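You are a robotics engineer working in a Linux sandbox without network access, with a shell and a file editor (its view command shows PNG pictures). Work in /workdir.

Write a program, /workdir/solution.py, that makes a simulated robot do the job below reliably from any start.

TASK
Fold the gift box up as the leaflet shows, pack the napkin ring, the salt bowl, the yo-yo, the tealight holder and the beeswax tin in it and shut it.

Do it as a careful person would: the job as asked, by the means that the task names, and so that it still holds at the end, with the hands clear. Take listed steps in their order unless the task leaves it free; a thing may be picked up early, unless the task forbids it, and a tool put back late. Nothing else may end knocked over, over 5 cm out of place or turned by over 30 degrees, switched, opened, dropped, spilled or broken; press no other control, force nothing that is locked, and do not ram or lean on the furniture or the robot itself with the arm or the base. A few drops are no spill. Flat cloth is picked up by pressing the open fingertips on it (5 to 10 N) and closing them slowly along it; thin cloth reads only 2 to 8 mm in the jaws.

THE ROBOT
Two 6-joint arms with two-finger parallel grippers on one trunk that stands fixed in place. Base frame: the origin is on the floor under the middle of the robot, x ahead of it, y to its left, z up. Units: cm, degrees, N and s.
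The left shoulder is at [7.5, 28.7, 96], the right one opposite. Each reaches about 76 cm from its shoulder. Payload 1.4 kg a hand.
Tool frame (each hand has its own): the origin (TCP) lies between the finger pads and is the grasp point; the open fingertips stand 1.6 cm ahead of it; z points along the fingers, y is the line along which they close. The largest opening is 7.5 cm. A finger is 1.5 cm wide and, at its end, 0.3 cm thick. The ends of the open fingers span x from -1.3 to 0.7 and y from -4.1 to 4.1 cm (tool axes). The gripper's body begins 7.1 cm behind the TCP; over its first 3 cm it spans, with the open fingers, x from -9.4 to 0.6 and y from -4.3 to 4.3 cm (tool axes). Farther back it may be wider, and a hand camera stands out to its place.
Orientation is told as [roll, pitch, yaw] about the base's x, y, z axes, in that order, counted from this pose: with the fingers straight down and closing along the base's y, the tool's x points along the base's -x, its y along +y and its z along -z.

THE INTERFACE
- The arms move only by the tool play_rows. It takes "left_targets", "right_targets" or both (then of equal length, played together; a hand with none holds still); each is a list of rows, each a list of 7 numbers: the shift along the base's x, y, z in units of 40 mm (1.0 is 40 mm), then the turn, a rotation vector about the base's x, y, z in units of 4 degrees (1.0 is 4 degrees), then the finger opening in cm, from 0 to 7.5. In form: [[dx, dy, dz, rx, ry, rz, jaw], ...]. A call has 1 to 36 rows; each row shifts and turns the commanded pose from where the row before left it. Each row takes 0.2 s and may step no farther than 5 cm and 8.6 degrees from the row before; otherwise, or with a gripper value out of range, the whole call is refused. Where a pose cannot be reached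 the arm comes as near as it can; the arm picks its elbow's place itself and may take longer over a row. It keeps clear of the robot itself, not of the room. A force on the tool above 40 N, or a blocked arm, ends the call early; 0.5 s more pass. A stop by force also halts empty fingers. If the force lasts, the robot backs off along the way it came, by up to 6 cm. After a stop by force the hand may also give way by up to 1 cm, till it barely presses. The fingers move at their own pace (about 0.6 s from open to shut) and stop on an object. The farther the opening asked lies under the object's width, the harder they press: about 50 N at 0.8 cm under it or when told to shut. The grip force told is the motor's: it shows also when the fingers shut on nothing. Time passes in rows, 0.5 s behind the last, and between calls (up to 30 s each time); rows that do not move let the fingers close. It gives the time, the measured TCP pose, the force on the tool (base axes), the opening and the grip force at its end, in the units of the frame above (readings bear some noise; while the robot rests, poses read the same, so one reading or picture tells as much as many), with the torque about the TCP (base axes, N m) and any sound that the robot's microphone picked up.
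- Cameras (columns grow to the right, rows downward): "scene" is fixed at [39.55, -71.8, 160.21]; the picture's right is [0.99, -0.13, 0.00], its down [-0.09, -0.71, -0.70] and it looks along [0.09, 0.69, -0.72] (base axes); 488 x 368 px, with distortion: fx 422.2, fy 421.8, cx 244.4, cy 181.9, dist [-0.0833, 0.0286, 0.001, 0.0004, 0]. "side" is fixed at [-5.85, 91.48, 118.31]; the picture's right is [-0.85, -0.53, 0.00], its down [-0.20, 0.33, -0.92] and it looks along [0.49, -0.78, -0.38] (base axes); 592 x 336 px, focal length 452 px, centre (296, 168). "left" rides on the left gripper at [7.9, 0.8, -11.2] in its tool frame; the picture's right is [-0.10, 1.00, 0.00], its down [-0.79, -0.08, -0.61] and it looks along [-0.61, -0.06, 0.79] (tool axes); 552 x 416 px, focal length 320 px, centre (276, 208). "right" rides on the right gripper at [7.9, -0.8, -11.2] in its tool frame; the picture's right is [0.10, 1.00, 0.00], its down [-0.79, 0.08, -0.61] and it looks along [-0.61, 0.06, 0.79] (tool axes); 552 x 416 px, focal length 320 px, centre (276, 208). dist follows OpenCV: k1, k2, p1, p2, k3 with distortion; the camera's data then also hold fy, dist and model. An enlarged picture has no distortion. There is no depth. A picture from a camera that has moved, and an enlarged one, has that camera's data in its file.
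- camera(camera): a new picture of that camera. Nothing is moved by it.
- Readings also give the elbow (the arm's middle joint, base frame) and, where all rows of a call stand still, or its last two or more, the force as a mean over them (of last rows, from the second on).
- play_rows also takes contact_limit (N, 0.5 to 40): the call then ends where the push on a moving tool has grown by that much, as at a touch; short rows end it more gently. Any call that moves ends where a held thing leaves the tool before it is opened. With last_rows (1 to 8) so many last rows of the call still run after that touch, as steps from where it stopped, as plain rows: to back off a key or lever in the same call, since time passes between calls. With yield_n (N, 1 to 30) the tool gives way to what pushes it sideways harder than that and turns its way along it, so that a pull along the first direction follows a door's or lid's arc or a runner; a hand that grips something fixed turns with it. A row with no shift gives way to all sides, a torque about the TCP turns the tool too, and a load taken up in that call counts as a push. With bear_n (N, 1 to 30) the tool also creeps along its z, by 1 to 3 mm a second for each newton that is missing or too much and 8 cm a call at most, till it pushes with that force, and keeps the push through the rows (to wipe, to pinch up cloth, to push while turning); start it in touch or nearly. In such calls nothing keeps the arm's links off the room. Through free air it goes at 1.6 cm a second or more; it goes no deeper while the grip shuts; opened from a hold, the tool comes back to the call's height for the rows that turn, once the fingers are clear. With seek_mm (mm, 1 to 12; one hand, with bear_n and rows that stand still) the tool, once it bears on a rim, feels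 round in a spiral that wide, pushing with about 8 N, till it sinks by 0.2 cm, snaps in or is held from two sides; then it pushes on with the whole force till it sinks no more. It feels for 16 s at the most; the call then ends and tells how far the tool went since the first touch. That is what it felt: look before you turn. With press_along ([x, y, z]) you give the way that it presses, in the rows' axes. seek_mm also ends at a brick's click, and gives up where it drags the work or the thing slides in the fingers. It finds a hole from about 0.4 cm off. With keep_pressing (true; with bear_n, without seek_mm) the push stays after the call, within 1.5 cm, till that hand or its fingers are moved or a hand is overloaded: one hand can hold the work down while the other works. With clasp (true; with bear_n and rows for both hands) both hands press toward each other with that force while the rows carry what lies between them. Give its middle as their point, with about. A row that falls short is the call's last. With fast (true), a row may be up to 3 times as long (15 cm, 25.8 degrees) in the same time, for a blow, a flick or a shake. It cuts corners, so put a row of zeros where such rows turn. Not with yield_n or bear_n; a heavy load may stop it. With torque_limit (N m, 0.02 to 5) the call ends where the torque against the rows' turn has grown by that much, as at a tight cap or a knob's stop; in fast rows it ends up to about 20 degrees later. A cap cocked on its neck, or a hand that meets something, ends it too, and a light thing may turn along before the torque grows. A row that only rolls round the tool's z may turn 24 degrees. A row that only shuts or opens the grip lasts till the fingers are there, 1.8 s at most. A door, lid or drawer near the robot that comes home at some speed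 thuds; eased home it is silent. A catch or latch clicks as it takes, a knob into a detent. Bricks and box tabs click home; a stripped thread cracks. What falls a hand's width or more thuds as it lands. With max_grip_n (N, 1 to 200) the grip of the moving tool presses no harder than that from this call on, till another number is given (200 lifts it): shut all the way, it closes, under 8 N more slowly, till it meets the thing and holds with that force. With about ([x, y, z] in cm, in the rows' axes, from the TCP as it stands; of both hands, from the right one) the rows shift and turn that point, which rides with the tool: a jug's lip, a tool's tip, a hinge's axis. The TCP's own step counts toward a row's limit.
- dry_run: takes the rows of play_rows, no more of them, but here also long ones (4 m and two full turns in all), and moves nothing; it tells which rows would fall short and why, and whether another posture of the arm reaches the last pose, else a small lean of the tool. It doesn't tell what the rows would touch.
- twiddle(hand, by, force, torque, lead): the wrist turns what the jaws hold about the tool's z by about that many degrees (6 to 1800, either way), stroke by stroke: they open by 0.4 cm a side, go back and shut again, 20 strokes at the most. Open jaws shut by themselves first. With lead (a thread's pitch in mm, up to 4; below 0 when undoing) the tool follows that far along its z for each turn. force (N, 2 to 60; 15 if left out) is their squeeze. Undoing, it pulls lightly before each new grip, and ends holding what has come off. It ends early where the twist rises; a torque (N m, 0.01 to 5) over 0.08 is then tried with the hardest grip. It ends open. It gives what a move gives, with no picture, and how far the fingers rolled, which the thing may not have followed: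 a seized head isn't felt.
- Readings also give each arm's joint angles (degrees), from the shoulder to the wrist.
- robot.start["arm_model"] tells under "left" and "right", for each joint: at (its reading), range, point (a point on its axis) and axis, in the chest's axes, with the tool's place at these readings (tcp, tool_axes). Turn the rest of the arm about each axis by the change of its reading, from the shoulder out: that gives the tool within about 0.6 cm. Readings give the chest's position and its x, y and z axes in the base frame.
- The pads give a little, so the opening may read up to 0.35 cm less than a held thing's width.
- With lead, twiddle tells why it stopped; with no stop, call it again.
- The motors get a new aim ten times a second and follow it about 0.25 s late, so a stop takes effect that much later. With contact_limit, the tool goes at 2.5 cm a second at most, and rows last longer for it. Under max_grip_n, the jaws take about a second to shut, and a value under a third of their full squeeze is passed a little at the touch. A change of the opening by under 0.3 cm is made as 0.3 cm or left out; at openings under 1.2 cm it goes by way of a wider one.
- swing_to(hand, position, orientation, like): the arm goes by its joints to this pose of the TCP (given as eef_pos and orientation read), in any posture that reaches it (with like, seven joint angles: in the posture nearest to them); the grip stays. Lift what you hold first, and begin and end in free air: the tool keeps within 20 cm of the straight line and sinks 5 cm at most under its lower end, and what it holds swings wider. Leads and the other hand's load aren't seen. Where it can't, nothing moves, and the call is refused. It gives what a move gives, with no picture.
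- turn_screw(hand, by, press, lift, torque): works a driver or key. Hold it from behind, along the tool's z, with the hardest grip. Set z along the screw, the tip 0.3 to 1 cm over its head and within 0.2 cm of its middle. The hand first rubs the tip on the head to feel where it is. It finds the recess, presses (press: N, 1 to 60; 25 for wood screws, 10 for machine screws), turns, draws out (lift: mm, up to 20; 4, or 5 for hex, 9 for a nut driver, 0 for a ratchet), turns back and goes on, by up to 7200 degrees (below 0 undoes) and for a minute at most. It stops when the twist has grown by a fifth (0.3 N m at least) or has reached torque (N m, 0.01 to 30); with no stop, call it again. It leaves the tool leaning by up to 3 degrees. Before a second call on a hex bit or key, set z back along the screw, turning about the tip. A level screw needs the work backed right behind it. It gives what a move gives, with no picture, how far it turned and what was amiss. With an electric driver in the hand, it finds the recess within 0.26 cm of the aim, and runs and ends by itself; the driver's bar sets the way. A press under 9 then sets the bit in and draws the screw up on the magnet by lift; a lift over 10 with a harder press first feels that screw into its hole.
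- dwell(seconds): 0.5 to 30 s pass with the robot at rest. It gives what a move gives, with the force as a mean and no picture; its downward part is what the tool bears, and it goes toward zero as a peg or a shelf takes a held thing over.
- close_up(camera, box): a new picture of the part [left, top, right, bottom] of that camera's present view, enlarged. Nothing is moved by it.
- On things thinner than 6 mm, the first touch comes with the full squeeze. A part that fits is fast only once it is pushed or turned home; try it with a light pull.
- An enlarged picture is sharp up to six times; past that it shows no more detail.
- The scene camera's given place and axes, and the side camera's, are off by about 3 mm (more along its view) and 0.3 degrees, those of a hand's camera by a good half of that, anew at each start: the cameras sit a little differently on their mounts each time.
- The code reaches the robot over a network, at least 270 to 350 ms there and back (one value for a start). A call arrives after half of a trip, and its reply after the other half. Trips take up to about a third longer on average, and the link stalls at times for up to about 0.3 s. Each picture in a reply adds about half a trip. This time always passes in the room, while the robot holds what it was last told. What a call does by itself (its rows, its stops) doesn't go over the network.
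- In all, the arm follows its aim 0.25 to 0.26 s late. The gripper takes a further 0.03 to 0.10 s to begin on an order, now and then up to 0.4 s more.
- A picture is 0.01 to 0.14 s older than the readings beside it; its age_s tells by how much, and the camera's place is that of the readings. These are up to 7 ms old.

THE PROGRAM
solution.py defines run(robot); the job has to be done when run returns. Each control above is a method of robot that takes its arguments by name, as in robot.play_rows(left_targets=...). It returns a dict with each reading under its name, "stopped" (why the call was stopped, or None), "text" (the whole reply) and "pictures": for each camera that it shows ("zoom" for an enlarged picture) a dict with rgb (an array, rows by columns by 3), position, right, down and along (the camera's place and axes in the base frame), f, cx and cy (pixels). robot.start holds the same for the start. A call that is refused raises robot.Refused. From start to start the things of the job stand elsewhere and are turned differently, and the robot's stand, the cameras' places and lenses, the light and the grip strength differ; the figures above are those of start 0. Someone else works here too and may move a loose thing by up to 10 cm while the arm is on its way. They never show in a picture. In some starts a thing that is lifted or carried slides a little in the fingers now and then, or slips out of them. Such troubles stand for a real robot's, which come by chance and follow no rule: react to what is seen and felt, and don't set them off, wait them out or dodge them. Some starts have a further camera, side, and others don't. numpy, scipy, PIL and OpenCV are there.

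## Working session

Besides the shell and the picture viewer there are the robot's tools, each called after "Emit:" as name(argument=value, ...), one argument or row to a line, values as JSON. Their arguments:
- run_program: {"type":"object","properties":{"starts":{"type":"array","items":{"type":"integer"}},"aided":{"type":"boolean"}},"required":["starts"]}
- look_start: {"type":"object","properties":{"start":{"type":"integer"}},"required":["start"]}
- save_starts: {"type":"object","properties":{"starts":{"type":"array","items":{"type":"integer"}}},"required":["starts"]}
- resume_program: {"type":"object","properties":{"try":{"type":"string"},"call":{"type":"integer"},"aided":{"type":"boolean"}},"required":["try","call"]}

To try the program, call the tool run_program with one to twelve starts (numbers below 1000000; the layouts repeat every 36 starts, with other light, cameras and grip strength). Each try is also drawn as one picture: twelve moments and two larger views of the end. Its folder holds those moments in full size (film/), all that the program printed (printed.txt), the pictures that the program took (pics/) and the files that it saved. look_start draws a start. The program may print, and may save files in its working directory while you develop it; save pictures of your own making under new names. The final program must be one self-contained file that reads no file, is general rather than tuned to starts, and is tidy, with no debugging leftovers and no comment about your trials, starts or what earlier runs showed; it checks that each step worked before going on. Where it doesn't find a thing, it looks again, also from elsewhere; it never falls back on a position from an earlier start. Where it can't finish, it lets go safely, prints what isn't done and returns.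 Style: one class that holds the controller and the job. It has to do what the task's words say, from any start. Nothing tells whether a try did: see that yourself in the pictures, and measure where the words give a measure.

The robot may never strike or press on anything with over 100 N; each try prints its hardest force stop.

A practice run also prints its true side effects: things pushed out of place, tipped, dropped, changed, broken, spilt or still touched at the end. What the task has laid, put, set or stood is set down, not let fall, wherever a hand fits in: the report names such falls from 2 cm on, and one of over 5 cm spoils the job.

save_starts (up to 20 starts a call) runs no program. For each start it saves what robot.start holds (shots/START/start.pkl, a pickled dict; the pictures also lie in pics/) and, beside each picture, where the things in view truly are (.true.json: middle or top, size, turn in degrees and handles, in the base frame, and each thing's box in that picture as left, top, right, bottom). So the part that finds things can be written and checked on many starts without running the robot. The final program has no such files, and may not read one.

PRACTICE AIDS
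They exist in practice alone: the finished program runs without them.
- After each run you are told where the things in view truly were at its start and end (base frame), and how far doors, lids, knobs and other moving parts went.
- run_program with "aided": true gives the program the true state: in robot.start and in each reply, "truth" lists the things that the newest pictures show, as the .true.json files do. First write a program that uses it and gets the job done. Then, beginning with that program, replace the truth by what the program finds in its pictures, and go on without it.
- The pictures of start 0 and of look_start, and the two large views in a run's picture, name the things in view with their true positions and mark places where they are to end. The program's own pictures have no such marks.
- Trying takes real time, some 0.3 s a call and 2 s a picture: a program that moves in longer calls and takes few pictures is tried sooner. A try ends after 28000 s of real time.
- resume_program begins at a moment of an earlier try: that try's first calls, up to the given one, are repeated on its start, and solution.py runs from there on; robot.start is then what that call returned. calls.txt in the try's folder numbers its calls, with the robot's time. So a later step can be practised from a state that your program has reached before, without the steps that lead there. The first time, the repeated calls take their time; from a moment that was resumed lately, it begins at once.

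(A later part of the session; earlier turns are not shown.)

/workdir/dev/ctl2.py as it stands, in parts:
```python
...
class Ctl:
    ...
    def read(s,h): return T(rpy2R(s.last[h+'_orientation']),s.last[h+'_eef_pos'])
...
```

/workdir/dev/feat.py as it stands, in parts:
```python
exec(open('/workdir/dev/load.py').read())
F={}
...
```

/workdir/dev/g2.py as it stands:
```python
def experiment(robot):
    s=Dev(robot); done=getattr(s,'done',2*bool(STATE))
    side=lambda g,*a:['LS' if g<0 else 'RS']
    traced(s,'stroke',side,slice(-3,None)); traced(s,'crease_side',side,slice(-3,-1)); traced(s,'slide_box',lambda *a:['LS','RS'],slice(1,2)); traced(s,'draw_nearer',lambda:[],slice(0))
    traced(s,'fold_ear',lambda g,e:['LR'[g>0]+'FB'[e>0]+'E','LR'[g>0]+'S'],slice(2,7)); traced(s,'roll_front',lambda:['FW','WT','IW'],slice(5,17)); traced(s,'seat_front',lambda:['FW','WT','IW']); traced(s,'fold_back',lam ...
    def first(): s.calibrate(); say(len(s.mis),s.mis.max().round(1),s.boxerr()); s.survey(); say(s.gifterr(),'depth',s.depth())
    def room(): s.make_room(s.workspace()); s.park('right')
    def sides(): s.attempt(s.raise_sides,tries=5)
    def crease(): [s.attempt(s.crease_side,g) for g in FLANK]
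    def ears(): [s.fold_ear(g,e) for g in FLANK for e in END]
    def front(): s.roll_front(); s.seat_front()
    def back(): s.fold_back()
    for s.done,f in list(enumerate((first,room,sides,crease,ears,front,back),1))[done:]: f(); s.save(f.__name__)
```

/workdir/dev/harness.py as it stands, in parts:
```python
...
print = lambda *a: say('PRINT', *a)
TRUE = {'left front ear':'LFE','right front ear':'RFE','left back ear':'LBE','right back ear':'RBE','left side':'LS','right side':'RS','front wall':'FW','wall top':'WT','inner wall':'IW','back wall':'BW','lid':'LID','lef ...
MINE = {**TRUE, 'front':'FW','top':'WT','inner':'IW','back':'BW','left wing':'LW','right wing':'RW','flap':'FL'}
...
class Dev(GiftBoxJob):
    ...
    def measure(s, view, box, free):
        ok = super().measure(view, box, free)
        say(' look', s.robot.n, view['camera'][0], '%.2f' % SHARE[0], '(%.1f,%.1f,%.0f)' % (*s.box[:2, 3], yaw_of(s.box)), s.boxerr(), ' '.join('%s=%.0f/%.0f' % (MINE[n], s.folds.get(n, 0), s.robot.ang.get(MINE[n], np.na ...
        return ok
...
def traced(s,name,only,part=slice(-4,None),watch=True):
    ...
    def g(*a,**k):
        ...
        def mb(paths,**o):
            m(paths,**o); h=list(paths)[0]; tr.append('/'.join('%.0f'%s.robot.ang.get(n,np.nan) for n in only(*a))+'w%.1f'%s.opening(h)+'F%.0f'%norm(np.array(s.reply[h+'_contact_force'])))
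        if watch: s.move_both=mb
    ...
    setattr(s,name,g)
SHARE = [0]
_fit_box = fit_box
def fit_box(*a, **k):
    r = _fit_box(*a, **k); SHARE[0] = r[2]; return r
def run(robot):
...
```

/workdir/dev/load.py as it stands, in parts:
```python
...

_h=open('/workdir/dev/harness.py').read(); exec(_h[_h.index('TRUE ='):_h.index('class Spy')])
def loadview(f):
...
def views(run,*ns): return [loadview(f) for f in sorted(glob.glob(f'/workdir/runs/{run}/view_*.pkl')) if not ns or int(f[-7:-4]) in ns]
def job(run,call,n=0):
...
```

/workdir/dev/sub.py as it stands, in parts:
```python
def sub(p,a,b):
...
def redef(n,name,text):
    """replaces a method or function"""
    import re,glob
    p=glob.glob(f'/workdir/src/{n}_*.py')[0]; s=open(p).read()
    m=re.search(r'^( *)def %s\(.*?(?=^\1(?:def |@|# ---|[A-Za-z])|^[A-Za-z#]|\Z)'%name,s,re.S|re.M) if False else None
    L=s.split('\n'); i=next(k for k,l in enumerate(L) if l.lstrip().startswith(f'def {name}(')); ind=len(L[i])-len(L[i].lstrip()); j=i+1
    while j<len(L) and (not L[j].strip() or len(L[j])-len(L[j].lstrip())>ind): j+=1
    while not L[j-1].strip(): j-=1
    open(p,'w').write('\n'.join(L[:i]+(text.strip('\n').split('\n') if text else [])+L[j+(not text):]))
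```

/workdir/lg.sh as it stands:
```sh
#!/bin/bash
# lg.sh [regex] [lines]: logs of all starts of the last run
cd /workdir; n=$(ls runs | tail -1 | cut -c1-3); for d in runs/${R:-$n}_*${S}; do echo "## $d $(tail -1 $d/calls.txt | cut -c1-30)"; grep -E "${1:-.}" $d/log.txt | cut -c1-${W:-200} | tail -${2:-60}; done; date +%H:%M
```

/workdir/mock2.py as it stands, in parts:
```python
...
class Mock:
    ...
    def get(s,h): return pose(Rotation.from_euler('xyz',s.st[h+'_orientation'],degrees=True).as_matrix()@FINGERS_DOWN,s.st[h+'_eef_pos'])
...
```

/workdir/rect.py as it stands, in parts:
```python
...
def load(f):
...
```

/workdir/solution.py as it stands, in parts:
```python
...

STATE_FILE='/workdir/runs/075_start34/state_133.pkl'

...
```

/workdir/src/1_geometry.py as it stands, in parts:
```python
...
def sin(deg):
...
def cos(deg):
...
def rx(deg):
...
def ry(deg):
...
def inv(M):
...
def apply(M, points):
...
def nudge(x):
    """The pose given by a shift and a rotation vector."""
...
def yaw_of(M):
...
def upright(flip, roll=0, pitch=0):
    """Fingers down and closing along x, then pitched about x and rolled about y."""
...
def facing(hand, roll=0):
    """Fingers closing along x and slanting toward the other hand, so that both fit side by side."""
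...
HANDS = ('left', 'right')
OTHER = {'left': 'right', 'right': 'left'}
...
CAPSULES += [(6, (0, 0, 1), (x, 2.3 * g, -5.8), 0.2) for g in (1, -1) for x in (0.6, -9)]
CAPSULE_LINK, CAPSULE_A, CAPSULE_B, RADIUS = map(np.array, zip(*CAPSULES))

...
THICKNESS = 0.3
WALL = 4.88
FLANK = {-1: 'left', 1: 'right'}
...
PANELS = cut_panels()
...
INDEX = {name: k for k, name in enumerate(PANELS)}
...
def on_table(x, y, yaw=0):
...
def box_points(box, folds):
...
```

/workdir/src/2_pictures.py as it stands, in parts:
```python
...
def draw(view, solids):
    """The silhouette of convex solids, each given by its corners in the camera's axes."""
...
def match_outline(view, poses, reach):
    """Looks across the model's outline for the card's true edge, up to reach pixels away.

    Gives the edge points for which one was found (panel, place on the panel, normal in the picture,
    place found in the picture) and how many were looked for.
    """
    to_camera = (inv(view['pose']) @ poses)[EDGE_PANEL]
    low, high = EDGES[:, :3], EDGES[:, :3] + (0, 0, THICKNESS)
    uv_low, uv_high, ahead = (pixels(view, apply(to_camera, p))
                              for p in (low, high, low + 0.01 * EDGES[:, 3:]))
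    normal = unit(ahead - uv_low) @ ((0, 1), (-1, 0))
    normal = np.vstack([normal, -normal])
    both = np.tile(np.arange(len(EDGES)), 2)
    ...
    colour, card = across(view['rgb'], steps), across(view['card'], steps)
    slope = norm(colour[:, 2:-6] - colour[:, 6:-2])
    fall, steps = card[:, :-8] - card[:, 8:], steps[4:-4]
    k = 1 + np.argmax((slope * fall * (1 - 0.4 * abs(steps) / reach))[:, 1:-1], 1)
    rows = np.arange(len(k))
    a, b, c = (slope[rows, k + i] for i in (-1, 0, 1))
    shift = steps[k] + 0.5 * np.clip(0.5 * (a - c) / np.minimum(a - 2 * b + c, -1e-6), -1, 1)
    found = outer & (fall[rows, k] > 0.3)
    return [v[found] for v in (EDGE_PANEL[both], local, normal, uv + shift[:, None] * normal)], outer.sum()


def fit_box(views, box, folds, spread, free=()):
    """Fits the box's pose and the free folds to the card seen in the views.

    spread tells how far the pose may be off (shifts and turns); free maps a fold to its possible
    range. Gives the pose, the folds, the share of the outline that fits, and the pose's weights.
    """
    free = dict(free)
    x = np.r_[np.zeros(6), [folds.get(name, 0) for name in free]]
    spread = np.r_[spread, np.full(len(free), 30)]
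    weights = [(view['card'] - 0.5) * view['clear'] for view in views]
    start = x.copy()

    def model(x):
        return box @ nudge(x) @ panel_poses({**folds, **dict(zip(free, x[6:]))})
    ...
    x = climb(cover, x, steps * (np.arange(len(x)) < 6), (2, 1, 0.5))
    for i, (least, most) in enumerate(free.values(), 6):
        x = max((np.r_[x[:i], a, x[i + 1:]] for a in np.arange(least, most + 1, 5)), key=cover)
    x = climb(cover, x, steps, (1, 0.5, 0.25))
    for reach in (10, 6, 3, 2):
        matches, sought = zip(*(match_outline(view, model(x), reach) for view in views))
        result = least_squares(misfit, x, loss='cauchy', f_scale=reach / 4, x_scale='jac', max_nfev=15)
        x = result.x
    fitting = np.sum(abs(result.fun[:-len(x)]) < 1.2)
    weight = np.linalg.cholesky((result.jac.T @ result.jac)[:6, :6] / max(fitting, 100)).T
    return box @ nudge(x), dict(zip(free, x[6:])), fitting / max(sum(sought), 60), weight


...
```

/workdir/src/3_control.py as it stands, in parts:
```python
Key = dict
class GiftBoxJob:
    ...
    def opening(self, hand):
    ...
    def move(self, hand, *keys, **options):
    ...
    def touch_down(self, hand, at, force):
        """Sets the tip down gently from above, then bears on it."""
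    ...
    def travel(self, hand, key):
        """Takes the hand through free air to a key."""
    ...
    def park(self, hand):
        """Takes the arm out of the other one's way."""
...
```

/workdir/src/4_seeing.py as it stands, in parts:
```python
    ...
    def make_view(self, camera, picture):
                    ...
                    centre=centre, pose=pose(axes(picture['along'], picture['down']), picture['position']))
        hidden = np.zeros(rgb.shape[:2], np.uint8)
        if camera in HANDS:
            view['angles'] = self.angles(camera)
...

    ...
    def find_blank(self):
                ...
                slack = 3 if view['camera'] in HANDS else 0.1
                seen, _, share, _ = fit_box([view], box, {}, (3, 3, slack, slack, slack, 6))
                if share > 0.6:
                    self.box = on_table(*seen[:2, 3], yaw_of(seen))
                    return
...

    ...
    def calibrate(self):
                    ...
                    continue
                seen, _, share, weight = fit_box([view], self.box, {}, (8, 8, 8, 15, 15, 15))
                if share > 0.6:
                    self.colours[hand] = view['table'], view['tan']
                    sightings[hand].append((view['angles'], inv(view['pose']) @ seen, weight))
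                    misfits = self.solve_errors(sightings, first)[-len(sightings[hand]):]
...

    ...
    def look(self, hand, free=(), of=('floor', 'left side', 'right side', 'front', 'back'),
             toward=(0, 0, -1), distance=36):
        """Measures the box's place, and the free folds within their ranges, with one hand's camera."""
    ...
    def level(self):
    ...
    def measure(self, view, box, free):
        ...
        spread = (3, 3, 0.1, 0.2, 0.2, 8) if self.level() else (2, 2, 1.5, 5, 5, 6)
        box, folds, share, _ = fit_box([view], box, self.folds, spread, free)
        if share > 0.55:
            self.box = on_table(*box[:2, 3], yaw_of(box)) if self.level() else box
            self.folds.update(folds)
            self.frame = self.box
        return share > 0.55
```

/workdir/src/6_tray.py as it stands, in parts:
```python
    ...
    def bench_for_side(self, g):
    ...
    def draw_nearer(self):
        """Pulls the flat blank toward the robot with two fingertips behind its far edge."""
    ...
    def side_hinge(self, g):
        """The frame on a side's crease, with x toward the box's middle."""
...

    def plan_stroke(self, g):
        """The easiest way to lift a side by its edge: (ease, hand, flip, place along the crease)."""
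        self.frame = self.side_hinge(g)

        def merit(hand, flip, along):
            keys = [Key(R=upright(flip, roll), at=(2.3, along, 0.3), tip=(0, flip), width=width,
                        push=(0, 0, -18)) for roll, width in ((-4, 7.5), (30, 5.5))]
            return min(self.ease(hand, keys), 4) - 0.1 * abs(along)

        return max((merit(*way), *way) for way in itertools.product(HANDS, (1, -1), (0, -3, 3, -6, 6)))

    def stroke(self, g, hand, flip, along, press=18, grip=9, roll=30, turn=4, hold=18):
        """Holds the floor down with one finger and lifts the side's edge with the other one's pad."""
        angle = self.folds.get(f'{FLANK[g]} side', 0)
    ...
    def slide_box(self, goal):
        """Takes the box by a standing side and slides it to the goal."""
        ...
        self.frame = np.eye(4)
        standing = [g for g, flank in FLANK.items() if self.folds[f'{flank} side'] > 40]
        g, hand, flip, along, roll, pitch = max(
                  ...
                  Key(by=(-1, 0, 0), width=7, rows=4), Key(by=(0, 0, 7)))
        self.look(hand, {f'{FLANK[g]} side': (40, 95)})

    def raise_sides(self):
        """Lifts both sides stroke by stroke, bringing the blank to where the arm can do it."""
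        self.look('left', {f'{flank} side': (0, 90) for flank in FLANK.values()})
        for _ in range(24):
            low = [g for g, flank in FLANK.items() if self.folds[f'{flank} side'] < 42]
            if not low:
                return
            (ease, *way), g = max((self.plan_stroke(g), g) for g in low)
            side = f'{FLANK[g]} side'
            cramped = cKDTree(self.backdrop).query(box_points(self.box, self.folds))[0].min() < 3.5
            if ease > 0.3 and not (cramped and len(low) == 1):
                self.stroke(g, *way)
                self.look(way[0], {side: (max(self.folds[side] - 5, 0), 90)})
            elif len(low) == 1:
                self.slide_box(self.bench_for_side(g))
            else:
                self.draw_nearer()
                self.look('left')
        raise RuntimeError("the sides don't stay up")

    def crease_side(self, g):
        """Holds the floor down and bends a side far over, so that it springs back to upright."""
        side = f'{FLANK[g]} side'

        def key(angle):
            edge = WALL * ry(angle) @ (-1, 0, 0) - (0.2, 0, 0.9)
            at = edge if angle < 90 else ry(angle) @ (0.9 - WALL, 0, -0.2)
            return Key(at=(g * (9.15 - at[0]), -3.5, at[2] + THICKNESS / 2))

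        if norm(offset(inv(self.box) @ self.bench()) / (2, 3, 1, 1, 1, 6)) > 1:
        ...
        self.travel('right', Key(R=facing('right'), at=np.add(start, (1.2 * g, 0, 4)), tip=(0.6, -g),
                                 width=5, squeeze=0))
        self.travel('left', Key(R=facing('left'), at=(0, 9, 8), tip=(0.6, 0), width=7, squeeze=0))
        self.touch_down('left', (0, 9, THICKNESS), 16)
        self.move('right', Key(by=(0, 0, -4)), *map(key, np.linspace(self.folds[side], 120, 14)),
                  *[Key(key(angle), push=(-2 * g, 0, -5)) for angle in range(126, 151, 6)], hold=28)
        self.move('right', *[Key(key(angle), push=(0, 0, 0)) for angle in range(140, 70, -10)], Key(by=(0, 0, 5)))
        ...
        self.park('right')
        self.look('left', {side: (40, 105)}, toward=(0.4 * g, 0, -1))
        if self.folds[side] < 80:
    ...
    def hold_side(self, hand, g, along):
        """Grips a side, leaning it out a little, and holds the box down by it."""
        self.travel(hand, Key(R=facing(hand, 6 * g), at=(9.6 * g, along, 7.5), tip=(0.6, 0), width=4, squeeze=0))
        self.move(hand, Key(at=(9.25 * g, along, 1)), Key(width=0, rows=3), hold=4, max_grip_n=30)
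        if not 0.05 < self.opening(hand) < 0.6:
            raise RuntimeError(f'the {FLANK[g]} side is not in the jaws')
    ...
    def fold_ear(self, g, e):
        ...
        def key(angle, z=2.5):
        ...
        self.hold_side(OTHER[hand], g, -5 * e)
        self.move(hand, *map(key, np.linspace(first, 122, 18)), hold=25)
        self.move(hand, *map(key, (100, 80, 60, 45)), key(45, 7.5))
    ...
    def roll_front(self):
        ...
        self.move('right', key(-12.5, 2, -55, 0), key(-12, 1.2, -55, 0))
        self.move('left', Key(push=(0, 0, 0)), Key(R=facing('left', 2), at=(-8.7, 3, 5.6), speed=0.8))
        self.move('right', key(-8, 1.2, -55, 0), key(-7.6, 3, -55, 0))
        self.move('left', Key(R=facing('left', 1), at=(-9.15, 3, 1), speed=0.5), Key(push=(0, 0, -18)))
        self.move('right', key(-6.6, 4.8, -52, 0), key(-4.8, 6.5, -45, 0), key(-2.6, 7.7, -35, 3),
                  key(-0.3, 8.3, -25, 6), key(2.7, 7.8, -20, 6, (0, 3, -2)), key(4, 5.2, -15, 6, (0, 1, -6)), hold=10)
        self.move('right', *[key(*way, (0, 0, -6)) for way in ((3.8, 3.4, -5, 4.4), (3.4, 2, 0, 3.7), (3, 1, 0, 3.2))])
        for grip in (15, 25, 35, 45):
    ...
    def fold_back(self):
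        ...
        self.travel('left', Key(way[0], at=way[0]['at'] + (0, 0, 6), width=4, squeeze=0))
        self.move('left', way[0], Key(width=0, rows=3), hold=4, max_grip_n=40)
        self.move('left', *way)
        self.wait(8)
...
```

```bash
cd /workdir && ./lg.sh . 90
```

```text
## runs/077_start34 235 700.3 s camera
 look 135 l 0.99 (30.2,21.3,14) err-0.2,-0.3,-0.2 LS=-0/-0 RS=0/0
stroke 1 left -1 0 0w6.5F19 0w0.0F11 0w7.5F1
 look 141 l 0.90 (30.4,21.3,14) err-0.2,-0.2,-0.3 RS=1/0
stroke 1 left -1 0 0w6.5F18 4w0.0F10 4w7.5F2
 look 147 l 0.90 (30.7,21.2,14) err-0.2,-0.2,-0.3 RS=4/4
stroke 1 left -1 0 4w6.5F18 9w0.0F11 9w7.5F1
 look 153 l 0.91 (31.0,21.2,14) err-0.2,-0.2,-0.2 RS=9/9
stroke 1 left -1 0 9w6.4F15 37w4.5F13 16w7.5F1
 look 159 l 0.91 (30.0,20.9,13) err-0.2,-0.2,-0.3 RS=17/16
stroke 1 left -1 0 16w6.5F16 48w4.4F12 20w7.5F1
 look 165 l 0.87 (29.0,20.7,12) err-0.2,-0.2,-0.2 RS=21/20
   > 168 stopped in row 13 (left hand): the force on the tool passed its limit at 40 N (the readings are from after the stop); the commande
stroke 1 left -1 0 20w7.5F1 21w6.4F18
PRINT raise_sides: stopped in row 13 (left hand): the force on the tool passed its limit at 40 N (the readings are from after the stop)
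   > resync left
 look 172 l 0.77 (27.8,20.5,11) err-0.1,-0.2,0.1 LS=71/0 RS=28/28
stroke 1 left -1 0 28w6.4F18 63w4.0F12 32w7.5F2
 look 178 l 0.46 (27.8,20.5,11) err1.3,-0.1,1.5 RS=28/32
 look 178 l 0.36 (27.8,20.5,11) err1.3,-0.1,1.5 RS=28/32
 look 180 l 0.50 (27.8,20.5,11) err1.3,-0.1,1.5 RS=28/32
 look 180 l 0.30 (27.8,20.5,11) err1.3,-0.1,1.5 RS=28/32
 look 182 l 0.60 (26.5,20.2,10) err-0.1,-0.2,0.2 RS=34/32
stroke 1 left -1 0 33w6.2F20 73w3.4F12 38w7.5F2
 look 188 l 0.42 (26.5,20.2,10) err1.6,-0.2,1.5 RS=34/38
 look 188 l 0.50 (26.5,20.2,10) err1.6,-0.2,1.5 RS=34/38
 look 190 l 0.65 (24.8,20.0,8) err-0.1,-0.2,-0.1 RS=40/38
stroke 1 left -1 0 43w5.8F17 117w0.3F10 65w7.5F2
 look 196 l 0.58 (27.4,19.4,5) err3.9,-1.0,-2.1 RS=115/65
== sides call 196 t 528 cpu 8
 look 201 l 0.66 (35.1,9.0,0) err-0.2,-0.2,-0.3 RS=68/65
slide_box -0/68w0.7F4
 look 213 l 0.77 (35.2,9.0,0) err-0.1,-0.2,-0.1 LS=60/0
crease_side -1 -0w0.7F4 -0w7.0F6
PRINT crease_side: the left side sinks back
 look 224 l 0.77 (35.2,9.0,0) err-0.1,-0.2,-0.1 LS=60/0
crease_side -1 0w7.4F2 0w5.2F1
PRINT crease_side: the left side sinks back
 look 235 l 0.77 (35.2,9.0,0) err-0.1,-0.2,-0.1 LS=61/0
crease_side -1 0w7.4F1 0w5.2F0
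PRINT crease_side: the left side sinks back
Error RuntimeError('the left side sinks back') [('crease', 1544), ('attempt', 748), ('g', 1524), ('crease_side', 1367)]
14:48
```

```bash
cd /workdir && python3 - <<'E'
exec(open('dev/sub.py').read())
sub(2,"""    place found in the picture) and how many were looked for.""","""    place found in the picture) and the panels of all that were looked for.""")
sub(2,"uv + shift[:, None] * normal)], outer.sum()","uv + shift[:, None] * normal)], panels[outer]")
sub(2,"    return [v[found] for v in (EDGE_PANEL[both], local","    panels = EDGE_PANEL[both]\n    return [v[found] for v in (panels, local")
sub(2,"""    range. Gives the pose, the folds, the share of the outline that fits, and the pose's weights.
""","""    range. Gives the pose and its weights, the folds, the share of the outline that fits, and the
    panels whose outline doesn't.
""")
sub(2,"""    fitting = np.sum(abs(result.fun[:-len(x)]) < 1.2)
    weight = np.linalg.cholesky((result.jac.T @ result.jac)[:6, :6] / max(fitting, 100)).T
    return box @ nudge(x), dict(zip(free, x[6:])), fitting / max(sum(sought), 60), weight
""","""    fitting = np.concatenate([match[0] for match in matches])[abs(result.fun[:-len(x)]) < 1.2]
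    fitting, sought = (np.bincount(v, minlength=len(PANELS)) for v in (fitting, np.concatenate(sought)))
    return SimpleNamespace(
        box=box @ nudge(x), folds=dict(zip(free, x[6:])), share=fitting.sum() / max(sought.sum(), 60),
        weight=np.linalg.cholesky((result.jac.T @ result.jac)[:6, :6] / max(fitting.sum(), 100)).T,
        amiss=[name for name, k in INDEX.items() if k and sought[k] > 3 * fitting[k] + 9])
""")
sub(1,"import re\n","import re\nfrom types import SimpleNamespace\n")
sub(4,"""                seen, _, share, _ = fit_box([view], box, {}, (3, 3, slack, slack, slack, 6))
                if share > 0.6:
                    self.box = on_table(*seen[:2, 3], yaw_of(seen))""","""                fit = fit_box([view], box, {}, (3, 3, slack, slack, slack, 6))
                if fit.share > 0.6:
                    self.box = on_table(*fit.box[:2, 3], yaw_of(fit.box))""")
sub(4,"""                seen, _, share, weight = fit_box([view], self.box, {}, (8, 8, 8, 15, 15, 15))
                if share > 0.6:""","""                fit = fit_box([view], self.box, {}, (8, 8, 8, 15, 15, 15))
                if fit.share > 0.6:""")
sub(4,"inv(view['pose']) @ seen, weight))","inv(view['pose']) @ fit.box, fit.weight))")
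sub(4,"""        box, folds, share, _ = fit_box([view], box, self.folds, spread, free)
        if share > 0.55:
            self.box = on_table(*box[:2, 3], yaw_of(box)) if self.level() else box
            self.folds.update(folds)
            self.frame = self.box
        return share > 0.55""","""        fit = fit_box([view], box, self.folds, spread, free)
        doubted = {name: (0, 100) for name in fit.amiss if name in self.folds and 'ear' not in name}
        if doubted:
            other = fit_box([view], fit.box, self.folds, spread, {**dict(free), **doubted})
            fit = other if other.share > fit.share + 0.05 else fit
        if fit.share > 0.6:
            self.frame = self.box = on_table(*fit.box[:2, 3], yaw_of(fit.box)) if self.level() else fit.box
            self.folds.update(fit.folds)
        return fit.share > 0.6""")
sub(4,"""        hidden = np.zeros(rgb.shape[:2], np.uint8)
""","""        blocks = apply(inv(view['pose']), BASE_PLATE)
        hidden = draw(view, blocks[blocks[..., 2].min(1) > 1])
""")
sub(1,"CAPSULE_LINK, CAPSULE_A,","""BASE_PLATE = np.array([list(itertools.product((x, x + 5), (y, y + 6), (79, 87)))
                       for x in (2, 7, 12) for y in range(-42, 42, 6)])
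CAPSULE_LINK, CAPSULE_A,""")
sub('/workdir/dev/harness.py',"SHARE[0] = r[2]; return r","SHARE[0] += '%.2f%s ' % (r.share, ''.join('!' + MINE.get(n, n) for n in r.amiss)); return r")
sub('/workdir/dev/harness.py',"SHARE = [0]","SHARE = ['']")
sub('/workdir/dev/harness.py',"        ok = super().measure(","        SHARE[0] = ''; ok = super().measure(")
sub('/workdir/dev/harness.py',"'%.2f' % SHARE[0],","SHARE[0][:-1],")
redef(6,'plan_stroke','''
    def plan_stroke(self, g):
        """The best way to lift a side by its edge: hand, flip, place along the crease and roll; or None."""
        self.frame = self.side_hinge(g)
        rolls = (30, 38, 46) if self.folds[f'{FLANK[g]} side'] > 6 else (30,)
        ways = []
        for hand, flip, along, roll in itertools.product(HANDS, (1, -1), (0, -3, 3, -6, 6), rolls):
            ease = self.ease(hand, [Key(R=upright(flip, angle), at=(2.3, along, 0.3), tip=(0, flip),
                                        width=width, push=(0, 0, -18)) for angle, width in ((-4, 7.5), (roll, 7))])
            if ease > 0.3:
                ways.append((min(ease, 3) - abs(along) / 10 + roll / 10, hand, flip, along, roll))
        return max(ways)[1:] if ways else None
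''')
redef(6,'stroke','''
    def stroke(self, g, hand, flip, along, roll, grip):
        """Holds the floor down with one finger and lifts the side's edge with the other one's pad."""
        angle = self.folds[f'{FLANK[g]} side']
        inside = min(2.6, 7.1 - WALL * cos(angle))
        self.park(OTHER[hand])
        self.frame = self.side_hinge(g)
        self.travel(hand, Key(R=upright(flip, -3), at=(inside, along, 4 + WALL * sin(angle)), tip=(0, flip),
                              width=7.5, squeeze=0))
        self.touch_down(hand, (inside, along, THICKNESS), 12 + grip / 2)
        self.move(hand, Key(R=upright(flip, -4)), Key(width=inside + WALL * cos(angle) - 0.3, squeeze=6, rows=2),
                  hold=2, max_grip_n=grip)
        width = self.opening(hand)
        self.move(hand, Key(R=upright(flip), width=width),
                  Key(R=upright(flip, roll), by=(-1, 0, 0), width=width - 1.6, turn=5), hold=20)
        self.move(hand, Key(tip=(0, 0), width=7.5, squeeze=0, push=(0, 0, 0)), Key(by=(0, 0, 7)))
''')
redef(6,'raise_sides','''
    def raise_sides(self):
        """Lifts both sides stroke by stroke, bringing the blank to where the arm can do it."""
        sides = {g: f'{flank} side' for g, flank in FLANK.items()}
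        grips = itertools.cycle((14, 18, 11))
        self.look('left', dict.fromkeys(sides.values(), (0, 90)))
        for _ in range(24):
            angles = {g: self.folds[side] for g, side in sides.items()}
            standing = max(angles.values()) > 38
            low = sorted((g for g in sides if angles[g] < (25 if standing else 38)), key=lambda g: -g - angles[g])
            if not low:
                return
            g, way = next(((g, way) for g in low if (way := self.plan_stroke(g))), (low[0], None))
            cramped = cKDTree(self.backdrop).query(box_points(self.box, self.folds))[0].min() < 3.5
            if standing and (cramped or not way):
                self.slide_box(self.bench_for_side(g))
            elif way:
                self.stroke(g, *way, next(grips) if angles[g] < 6 else 11)
                self.look(way[0], {sides[g]: (0, 90)})
            else:
                self.draw_nearer()
                self.look('left')
        raise RuntimeError("the sides don't stay up")
''')
sub(6,"side'] > 40]","side'] > 38]"); sub(6,"side': (40, 95)})","side': (0, 95)})"); sub(6,"{side: (40, 105)}","{side: (0, 105)}")
exec(open('/workdir/dev/load.py').read())
s=job('075_start34',133,34)
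for v in views('077_start34',141,165,172,178,188,196,201,213):
    v['clear']*=draw(v,[b for b in apply(inv(v['pose']),BASE_PLATE) if b[:,2].min()>1])==0
    s.box,s.folds=v['box'],dict(v['folds']); t=time.time(); f=fit_box([v],s.box,s.folds,(3,3,.1,.2,.2,8),{'right side':(0,90)}); ok=s.measure(v,s.box,{'right side':(0,90)}); print(round(f.share,2),f.amiss,ok,{k:round(a) for k,a in s.folds.items()},round(time.time()-t,1))
E
```

```text
0.99 [] True {'left side': 0, 'right side': 1} 0.3
1.0 [] True {'left side': 0, 'right side': 21} 0.4
0.99 [] True {'left side': 0, 'right side': 28} 0.3
1.0 [] True {'left side': 71, 'right side': 33} 0.3
0.98 [] True {'left side': 71, 'right side': 38} 0.3
0.89 [] True {'left side': 71, 'right side': 67} 0.3
0.66 ['left side', 'left front ear', 'left back ear'] True {'left side': 1, 'right side': 68} 0.4
0.58 ['left side', 'left front ear', 'left back ear'] True {'left side': 0, 'right side': 68} 0.4
```

```bash
cd /workdir && python3 mk2.py g2 075_start34 133; G='TIGHT|rror|mock|PRINT' N=40 python3 mock2.py 34
```

```text
mock 34 calls 152 time 917
```

Emit:
resume_program(
  try="075_start34",
  call=133,
  aided=true,
)

```text
start 34: the program ran to its end; ended at 646 s after 81 calls; force stops 0; side effects: none; picture: runs/078_start34/film.png
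truly, at the start (base frame, cm): gift box middle [30.5, 22.1, 74.1], turned 14.0 degrees; napkin ring middle [19.9, 2.6, 75.2], turned 120.0 degrees; gift box inside top [30.5, 22.2, 74.3], turned 14.0 degrees; salt bowl middle [23.5, -9.3, 75.2], turned 3.0 degrees; yo-yo middle [32.8, -10.8, 75.2], turned 165.0 degrees; tealight holder middle [46.5, -9.6, 75.2], turned -17.0 degrees; beeswax tin middle [43.3, -22.1, 75.0], turned -99.0 degrees; gift box front wall middle [33.4, 10.3, 74.1], turned to -0.0 degrees (shut 90.0, open 0.0); gift box wall top middle [34.1, 7.6, 74.1], turned to -0.0 degrees (shut 90.0, open 0.0); gift box inner wall middle [34.8, 4.9, 74.1], turned to 0.0 degrees (shut 90.0, open 0.0); gift box left front ear middle [22.2, 7.4, 74.1], turned to -0.0 degrees (shut 90.0, open 0.0); gift box right front ear middle [44.7, 13.0, 74.1], turned to -0.0 degrees (shut 90.0, open 0.0); gift box left side middle [19.2, 19.2, 74.1], turned to 0.0 degrees (shut 90.0, open 0.0); gift box right side middle [41.8, 24.9, 74.1], turned to 0.0 degrees (shut 90.0, open 0.0); gift box back wall middle [27.6, 33.8, 74.1], turned to -0.0 degrees (shut 90.0, open 0.0); gift box left back ear middle [16.3, 31.0, 74.1], turned to 0.0 degrees (shut 90.0, open 0.0)
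truly, at the end (base frame, cm): gift box middle [36.5, 7.8, 74.2], turned 1.0 degrees; napkin ring middle [53.8, -13.2, 75.2], turned 76.0 degrees; gift box inside top [36.5, 8.0, 74.3], turned 1.0 degrees; salt bowl middle [60.0, -20.0, 75.2], turned -59.0 degrees; yo-yo middle [56.9, -29.1, 75.2], turned 135.0 degrees; tealight holder middle [51.1, -23.0, 75.2], turned -29.0 degrees; beeswax tin middle [45.2, -29.0, 75.0], turned -115.0 degrees; gift box right side middle [46.3, 8.1, 76.5], turned to 74.7 degrees (shut 90.0, open 0.0); gift box right front ear middle [46.6, -4.2, 76.5], turned to -0.3 degrees (shut 90.0, open 0.0); gift box front wall middle [36.8, -4.3, 74.1], turned to -0.0 degrees (shut 90.0, open 0.0); gift box wall top middle [36.8, -7.1, 74.1], turned to -0.0 degrees (shut 90.0, open 0.0); gift box left side middle [26.0, 7.6, 76.2], turned to 56.8 degrees (shut 90.0, open 0.0); gift box left front ear middle [26.3, -4.7, 76.2], turned to 0.0 degrees (shut 90.0, open 0.0); gift box inner wall middle [36.9, -9.8, 74.1], turned to 0.0 degrees (shut 90.0, open 0.0); gift box right back ear middle [46.0, 20.1, 76.5], turned to -0.1 degrees (shut 90.0, open 0.0); gift box back wall middle [36.2, 20.0, 74.2], turned to 0.0 degrees (shut 90.0, open 0.0)
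truly, parts that move: gift box front wall turns from 90 (shut) to 0 (open) degrees: -0 at the start, -0 to 0.1 on the way, -0 at the end; gift box wall top turns from 90 (shut) to 0 (open) degrees: -0 at the start, -0 to -0 on the way, -0 at the end; gift box inner wall turns from 90 (shut) to 0 (open) degrees: 0 at the start, 0 to 0 on the way, 0 at the end; gift box left front ear turns from 90 (shut) to 0 (open) degrees: -0 at the start, -0 to -0 on the way, 0 at the end; gift box right front ear turns from 90 (shut) to 0 (open) degrees: -0 at the start, -0.3 to -0 on the way, -0.3 at the end; gift box left side turns from 90 (shut) to 0 (open) degrees: 0 at the start, 0 to 97.6 on the way, 56.8 at the end; gift box right side turns from 90 (shut) to 0 (open) degrees: 0 at the start, 0 to 134.5 on the way, 74.7 at the end; gift box back wall turns from 90 (shut) to 0 (open) degrees: -0 at the start, -0.1 to -0 on the way, 0 at the end
```

```bash
cd /workdir && W=260 ./lg.sh . 90
```

```text
## runs/078_start34 214 645.9 s camera
 look 135 l 0.99 (30.2,21.3,14) err-0.2,-0.3,-0.2 LS=-2/-0 RS=0/0
stroke 1 left -1 0 30 14 0w6.9F18 16w0.0F16 16w7.5F1
 look 142 l 1.00 (30.9,21.5,14) err-0.2,-0.2,-0.2 RS=17/16
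stroke 1 left -1 0 46 11 16w6.5F16 66w4.3F16 34w7.5F2
 look 149 l 0.99 (30.3,21.2,14) err-0.2,-0.2,-0.2 RS=35/34
stroke 1 left -1 0 46 11 36w5.9F17 134w0.2F14 75w7.5F2
 look 156 l 1.00 (30.3,21.2,14) err-0.2,-0.2,-0.1 RS=77/75
 look 162 l 0.97 (37.1,14.3,8) err-0.2,-0.2,-0.1 RS=77/75
slide_box 0/82w0.7F2
stroke -1 left 1 -6 30 18 0w6.8F23 17w0.0F16 17w7.5F2
 look 169 l 0.99 (36.8,14.2,8) err-0.2,-0.1,-0.3 LS=18/17
stroke -1 left 1 0 46 11 17w6.8F20 67w4.2F17 38w7.5F1
 look 176 l 1.00 (37.6,14.3,8) err-0.2,-0.2,-0.2 LS=40/38
== sides call 176 t 471 cpu 5
 look 181 l 0.97 (35.9,7.7,0) err-0.1,-0.2,0.0 RS=77/75
slide_box 38/89w0.3F2
 look 192 l 0.86 (36.1,7.7,0) err-0.1,-0.2,-0.3 LS=58/55
crease_side -1 38w0.3F2 38w7.0F1
PRINT crease_side: the left side sinks back
 look 203 l 0.85 (36.3,7.6,1) err-0.1,-0.2,-0.0 LS=59/56
crease_side -1 56w7.3F1 56w4.9F0
PRINT crease_side: the left side sinks back
 look 214 l 0.87 (36.4,7.7,1) err-0.1,-0.2,-0.0 LS=59/57
crease_side -1 57w7.3F1 57w4.9F1
PRINT crease_side: the left side sinks back
Error RuntimeError('the left side sinks back') [('crease', 1559), ('attempt', 756), ('g', 1539), ('crease_side', 1382)]
14:56
```

```bash
cd /workdir && ls runs/078_start34/film/ && sed -n 181,192p runs/078_start34/calls.txt | tr '\n' ';' && python3 mont.py 3 420 $(ls runs/078_start34/film/* | sed -n 8,10p)
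```

```text
00_314s.png
01_331s.png
02_368s.png
03_392s.png
04_416s.png
05_440s.png
06_491s.png
07_518s.png
08_547s.png
09_577s.png
10_646s.png
11_646s.png
181 491.8 s camera;182 495.9 s play_rows;183 500.4 s play_rows;184 506.4 s play_rows;185 509.9 s play_rows;186 518.0 s play_rows;187 521.6 s play_rows;188 524.7 s play_rows;189 528.4 s play_rows;190 535.6 s play_rows;191 539.1 s play_rows;192 539.5 s camera;
```

View /workdir/pics/m.png

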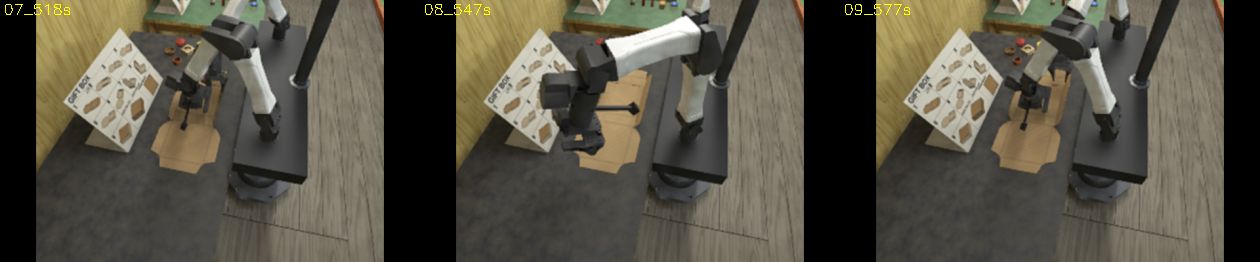

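```bash
cd /workdir && python3 - <<'E'
exec(open('dev/sub.py').read())
sub(6,"""            edge = WALL * ry(angle) @ (-1, 0, 0) - (0.2, 0, 0.9)
            at = edge if angle < 90 else ry(angle) @ (0.9 - WALL, 0, -0.2)
            return Key(at=(g * (9.15 - at[0]), -3.5, at[2] + THICKNESS / 2))
""","""            x, _, z = ry(angle) @ (-WALL, 0, 0) + ry(max(angle, 90)) @ (1.6, 0, -0.2)
            return Key(at=(g * (9.15 - x), -3.5, z + THICKNESS / 2),
                       push=np.clip((angle - 55) / 9, 0, 8) * np.array((-g * sin(angle), 0, cos(angle))))
""")
sub(6,"width=5, squeeze=0))\n        self.travel('left', Key(R=facing","width=4, squeeze=0))\n        self.travel('left', Key(R=facing")
sub(6,"""*map(key, np.linspace(self.folds[side], 120, 14)),
                  *[Key(key(angle), push=(-2 * g, 0, -5)) for angle in range(126, 151, 6)], hold=28)""","""*map(key, np.linspace(self.folds[side], 150, 24)), hold=28)""")
sub('/workdir/dev/harness.py',"'%.0f'%s.robot.ang.get(n,np.nan) for n in only","'%.0f'%s.robot.ang[n] if n in s.robot.fresh else '?' for n in only")
E
sed -i "s/traced(s,'crease_side',side,slice(-3,-1))/traced(s,'crease_side',side,slice(-5,-3))/" dev/g2.py
python3 mk2.py g2 078 176; G='TIGHT|rror|mock|PRINT' N=40 python3 mock2.py 34
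```

```text
TIGHT right joint 49.3 [ 61.  27. 126.  -1.  75. -24.] body/table/leaflet/arm [ 0.9  1.3 16.1  2.7] ['g', 'crease_side', 'move', 'move_both']
mock 34 calls 116 time 944
```

Emit:
resume_program(
  try="078_start34",
  call=176,
  aided=true,
)

```text
start 34: the program ran to its end; ended at 924 s after 103 calls; force stops 0; side effects: none; picture: runs/079_start34/film.png
truly, at the start (base frame, cm): gift box middle [30.5, 22.1, 74.1], turned 14.0 degrees; napkin ring middle [19.9, 2.6, 75.2], turned 120.0 degrees; gift box inside top [30.5, 22.2, 74.3], turned 14.0 degrees; salt bowl middle [23.5, -9.3, 75.2], turned 3.0 degrees; yo-yo middle [32.8, -10.8, 75.2], turned 165.0 degrees; tealight holder middle [46.5, -9.6, 75.2], turned -17.0 degrees; beeswax tin middle [43.3, -22.1, 75.0], turned -99.0 degrees; gift box front wall middle [33.4, 10.3, 74.1], turned to -0.0 degrees (shut 90.0, open 0.0); gift box wall top middle [34.1, 7.6, 74.1], turned to -0.0 degrees (shut 90.0, open 0.0); gift box inner wall middle [34.8, 4.9, 74.1], turned to 0.0 degrees (shut 90.0, open 0.0); gift box left front ear middle [22.2, 7.4, 74.1], turned to -0.0 degrees (shut 90.0, open 0.0); gift box right front ear middle [44.7, 13.0, 74.1], turned to -0.0 degrees (shut 90.0, open 0.0); gift box left side middle [19.2, 19.2, 74.1], turned to 0.0 degrees (shut 90.0, open 0.0); gift box right side middle [41.8, 24.9, 74.1], turned to 0.0 degrees (shut 90.0, open 0.0); gift box back wall middle [27.6, 33.8, 74.1], turned to -0.0 degrees (shut 90.0, open 0.0); gift box left back ear middle [16.3, 31.0, 74.1], turned to 0.0 degrees (shut 90.0, open 0.0)
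truly, at the end (base frame, cm): gift box middle [35.7, 8.1, 74.2], turned 0.0 degrees; napkin ring middle [53.8, -13.2, 75.2], turned 76.0 degrees; gift box inside top [35.7, 8.2, 74.3], turned 0.0 degrees; salt bowl middle [60.0, -20.0, 75.2], turned -59.0 degrees; yo-yo middle [56.9, -29.1, 75.2], turned 135.0 degrees; tealight holder middle [51.1, -23.0, 75.2], turned -29.0 degrees; beeswax tin middle [45.2, -29.0, 75.0], turned -115.0 degrees; gift box inner wall middle [35.8, -8.1, 77.1], turned to 0.7 degrees (shut 90.0, open 0.0); gift box right front ear middle [42.4, -2.0, 77.0], turned to 74.2 degrees (shut 90.0, open 0.0); gift box left front ear middle [28.8, -2.6, 77.0], turned to 64.5 degrees (shut 90.0, open 0.0); gift box front wall middle [35.7, -4.1, 74.3], turned to 4.1 degrees (shut 90.0, open 0.0); gift box wall top middle [35.8, -6.7, 74.8], turned to 53.8 degrees (shut 90.0, open 0.0); gift box left side middle [26.2, 8.0, 76.6], turned to 81.8 degrees (shut 90.0, open 0.0); gift box right side middle [45.2, 8.1, 76.6], turned to 81.9 degrees (shut 90.0, open 0.0); gift box right back ear middle [42.5, 18.0, 77.0], turned to 78.0 degrees (shut 90.0, open 0.0); gift box left back ear middle [28.8, 18.0, 77.0], turned to 75.7 degrees (shut 90.0, open 0.0)
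truly, parts that move: gift box front wall turns from 90 (shut) to 0 (open) degrees: -0 at the start, -0 to 11.9 on the way, 4.1 at the end; gift box wall top turns from 90 (shut) to 0 (open) degrees: -0 at the start, -0 to 96.3 on the way, 53.8 at the end; gift box inner wall turns from 90 (shut) to 0 (open) degrees: 0 at the start, 0 to 8.7 on the way, 0.7 at the end; gift box left front ear turns from 90 (shut) to 0 (open) degrees: -0 at the start, -9.8 to 129.8 on the way, 64.5 at the end; gift box right front ear turns from 90 (shut) to 0 (open) degrees: -0 at the start, -6.7 to 130 on the way, 74.2 at the end; gift box left side turns from 90 (shut) to 0 (open) degrees: 0 at the start, 0 to 139.3 on the way, 81.8 at the end; gift box right side turns from 90 (shut) to 0 (open) degrees: 0 at the start, 0 to 137.8 on the way, 81.9 at the end; gift box back wall turns from 90 (shut) to 0 (open) degrees: -0 at the start, -1.3 to 0.1 on the way, -0.1 at the end
```

```bash
cd /workdir && W=300 ./lg.sh . 90
```

```text
## runs/079_start34 279 923.5 s play_rows
 look 181 l 0.97 (36.1,7.7,-0) err-0.0,-0.3,-0.2 RS=78/75
slide_box ?/90w0.2F2
 look 192 l 0.86 (36.1,7.8,-0) err-0.1,-0.1,-0.3 LS=83/82
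crease_side -1 ?w6.9F2
 look 203 l 0.97 (36.0,7.8,-0) err-0.1,-0.1,-0.2 RS=84/82
crease_side 1 138w4.0F10 82w3.9F2
== crease call 203 t 598 cpu 3
 look 216 r 0.90 (35.9,7.6,-0) err-0.2,-0.3,-0.0 
fold_ear -1 -1 -1/82w4.0F0 -1/84w0.2F1 -1/84w0.2F12 130/85w0.0F1 76/84w0.0F2
 look 229 l 0.95 (35.9,7.7,-0) err-0.2,-0.2,-0.2 
fold_ear -1 1 -1/82w4.0F1 -1/84w0.2F1 -1/84w0.2F14 130/84w0.0F2 76/84w0.0F2
 look 242 r 0.94 (35.6,7.8,-0) err-0.2,-0.2,-0.0 
fold_ear 1 -1 -1/82w4.0F2 -1/83w0.2F1 -1/83w0.2F14 130/83w0.0F2 76/83w0.0F2
 look 255 l 0.98 (35.5,7.8,-0) err-0.1,-0.2,-0.2 
fold_ear 1 1 -1/82w4.0F2 -1/84w0.2F0 -1/84w0.2F14 134/84w0.0F1 78/84w0.0F2
== ears call 255 t 834 cpu 6
 look 275 r 0.59!RS 0.66!IW (35.4,7.7,0) err-0.2,-0.4,-0.1 FW=-11/6
roll_front 0/-0/-0w0.0F2 0/-0/-0w0.2F1 7/4/3w0.0F6 12/10/9w0.2F19 -0/96/7w6.0F5 -0/95/5w3.3F8 -0/95/4w1.1F7 -0/96/4w0.2F7 -0/96/4w0.2F7 -0/96/4w0.2F7 6/54/1w4.0F1 6/54/1w3.2F1
seat_front 6/54/1w7.5F1 2/54/1w7.5F6 2/54/1w7.5F4 4/54/1w7.5F3
Error RuntimeError("the front wall's tabs have not clicked home") [('front', 1560), ('g', 1538), ('seat_front', 1441)]
15:07
```

```bash
cd /workdir && python3 - <<'E'
exec(open('dev/sub.py').read())
sub(6,"np.linspace(self.folds[side], 150, 24)","np.linspace(self.folds[side], 160, 24)")
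sub(6,"np.linspace(first, 122, 18)","np.linspace(first, 130, 18)")
sub(6,"Key(width=0, rows=3), hold=4, max_grip_n=30)\n        if not","Key(width=0, rows=3), hold=4, max_grip_n=40)\n        if not")
sub(6,"""        self.move('left', Key(push=(0, 0, 0)), Key(R=facing('left', 2), at=(-8.7, 3, 5.6), speed=0.8))
        self.move('right', key(-8, 1.2, -55, 0), key(-7.6, 3, -55, 0))
        self.move('left', Key(R=facing('left', 1), at=(-9.15, 3, 1), speed=0.5), Key(push=(0, 0, -18)))
        self.move('right', key(-6.6, 4.8, -52, 0), key(-4.8, 6.5, -45, 0), key(-2.6, 7.7, -35, 3),
                  key(-0.3, 8.3, -25, 6), key(2.7, 7.8, -20, 6, (0, 3, -2)), key(4, 5.2, -15, 6, (0, 1, -6)), hold=10)
""","""        self.move('left', Key(push=(0, 0, -1)), Key(R=rx(-14) @ facing('left'), at=(-9.15, 3.4, 2.8), speed=0.3))
        self.move('right', key(-6.8, 1.2, -55, 0), key(-6.3, 3.3, -55, 0))
        self.move('left', Key(R=facing('left', 1), at=(-9.15, 3, 1), speed=0.3), Key(push=(0, 0, -18)))
        self.move('right', key(-4.6, 5.6, -48, 0), key(-1.9, 7.1, -38, 2), key(0.9, 7.8, -28, 5, (0, 3, 0)))
        self.move('right', key(2.7, 7.5, -20, 6, (0, 3, -2)), key(4, 5.2, -15, 6, (0, 1, -6)), hold=10)
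""")
E
sed -i "s/slice(5,17)/slice(5,18)/; s/slice(2,7))/slice(5,7))/" dev/g2.py
python3 mk2.py g2 078 176; G='TIGHT|rror|mock|PRINT' N=40 python3 mock2.py 34
```

```text
TIGHT right joint 49.3 [ 61.  27. 126.  -1.  75. -24.] body/table/leaflet/arm [ 0.9  0.4 16.2  2.7] ['g', 'crease_side', 'move', 'move_both']
mock 34 calls 117 time 944
```

Emit:
resume_program(
  try="078_start34",
  call=176,
  aided=true,
)

```text
start 34: the program ran to its end; ended at 917 s after 104 calls; force stops 0; side effects: none; picture: runs/080_start34/film.png
truly, at the start (base frame, cm): gift box middle [30.5, 22.1, 74.1], turned 14.0 degrees; napkin ring middle [19.9, 2.6, 75.2], turned 120.0 degrees; gift box inside top [30.5, 22.2, 74.3], turned 14.0 degrees; salt bowl middle [23.5, -9.3, 75.2], turned 3.0 degrees; yo-yo middle [32.8, -10.8, 75.2], turned 165.0 degrees; tealight holder middle [46.5, -9.6, 75.2], turned -17.0 degrees; beeswax tin middle [43.3, -22.1, 75.0], turned -99.0 degrees; gift box front wall middle [33.4, 10.3, 74.1], turned to -0.0 degrees (shut 90.0, open 0.0); gift box wall top middle [34.1, 7.6, 74.1], turned to -0.0 degrees (shut 90.0, open 0.0); gift box inner wall middle [34.8, 4.9, 74.1], turned to 0.0 degrees (shut 90.0, open 0.0); gift box left front ear middle [22.2, 7.4, 74.1], turned to -0.0 degrees (shut 90.0, open 0.0); gift box right front ear middle [44.7, 13.0, 74.1], turned to -0.0 degrees (shut 90.0, open 0.0); gift box left side middle [19.2, 19.2, 74.1], turned to 0.0 degrees (shut 90.0, open 0.0); gift box right side middle [41.8, 24.9, 74.1], turned to 0.0 degrees (shut 90.0, open 0.0); gift box back wall middle [27.6, 33.8, 74.1], turned to -0.0 degrees (shut 90.0, open 0.0); gift box left back ear middle [16.3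, 31.0, 74.1], turned to 0.0 degrees (shut 90.0, open 0.0)
truly, at the end (base frame, cm): gift box middle [36.2, 7.9, 74.2], turned 0.0 degrees; napkin ring middle [53.8, -13.2, 75.2], turned 76.0 degrees; gift box inside top [36.2, 8.1, 74.3], turned 0.0 degrees; salt bowl middle [60.0, -20.0, 75.2], turned -59.0 degrees; yo-yo middle [56.9, -29.1, 75.2], turned 135.0 degrees; tealight holder middle [51.1, -23.0, 75.2], turned -29.0 degrees; beeswax tin middle [45.2, -29.0, 75.0], turned -115.0 degrees; gift box inner wall middle [36.2, -2.4, 79.3], turned to 60.5 degrees (shut 90.0, open 0.0); gift box wall top middle [36.2, -4.7, 78.3], turned to 51.8 degrees (shut 90.0, open 0.0); gift box front wall middle [36.2, -3.3, 76.1], turned to 51.1 degrees (shut 90.0, open 0.0); gift box left front ear middle [29.6, -1.8, 76.9], turned to 82.4 degrees (shut 90.0, open 0.0); gift box right front ear middle [42.7, -1.8, 76.9], turned to 82.6 degrees (shut 90.0, open 0.0); gift box left side middle [26.8, 7.9, 76.6], turned to 83.9 degrees (shut 90.0, open 0.0); gift box right side middle [45.6, 7.9, 76.6], turned to 83.9 degrees (shut 90.0, open 0.0); gift box left back ear middle [29.5, 17.7, 76.9], turned to 79.7 degrees (shut 90.0, open 0.0); gift box right back ear middle [42.9, 17.7, 76.9], turned to 80.2 degrees (shut 90.0, open 0.0)
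truly, parts that move: gift box front wall turns from 90 (shut) to 0 (open) degrees: -0 at the start, -0 to 91.1 on the way, 51.1 at the end; gift box wall top turns from 90 (shut) to 0 (open) degrees: -0 at the start, -0 to 96.6 on the way, 51.8 at the end; gift box inner wall turns from 90 (shut) to 0 (open) degrees: 0 at the start, 0 to 109.6 on the way, 60.5 at the end; gift box left front ear turns from 90 (shut) to 0 (open) degrees: -0 at the start, -13.6 to 136.4 on the way, 82.4 at the end; gift box right front ear turns from 90 (shut) to 0 (open) degrees: -0 at the start, -6.5 to 138.4 on the way, 82.6 at the end; gift box left side turns from 90 (shut) to 0 (open) degrees: 0 at the start, 0 to 141.1 on the way, 83.9 at the end; gift box right side turns from 90 (shut) to 0 (open) degrees: 0 at the start, 0 to 137.7 on the way, 83.9 at the end; gift box back wall turns from 90 (shut) to 0 (open) degrees: -0 at the start, -0.1 to 10.2 on the way, -0 at the end
```

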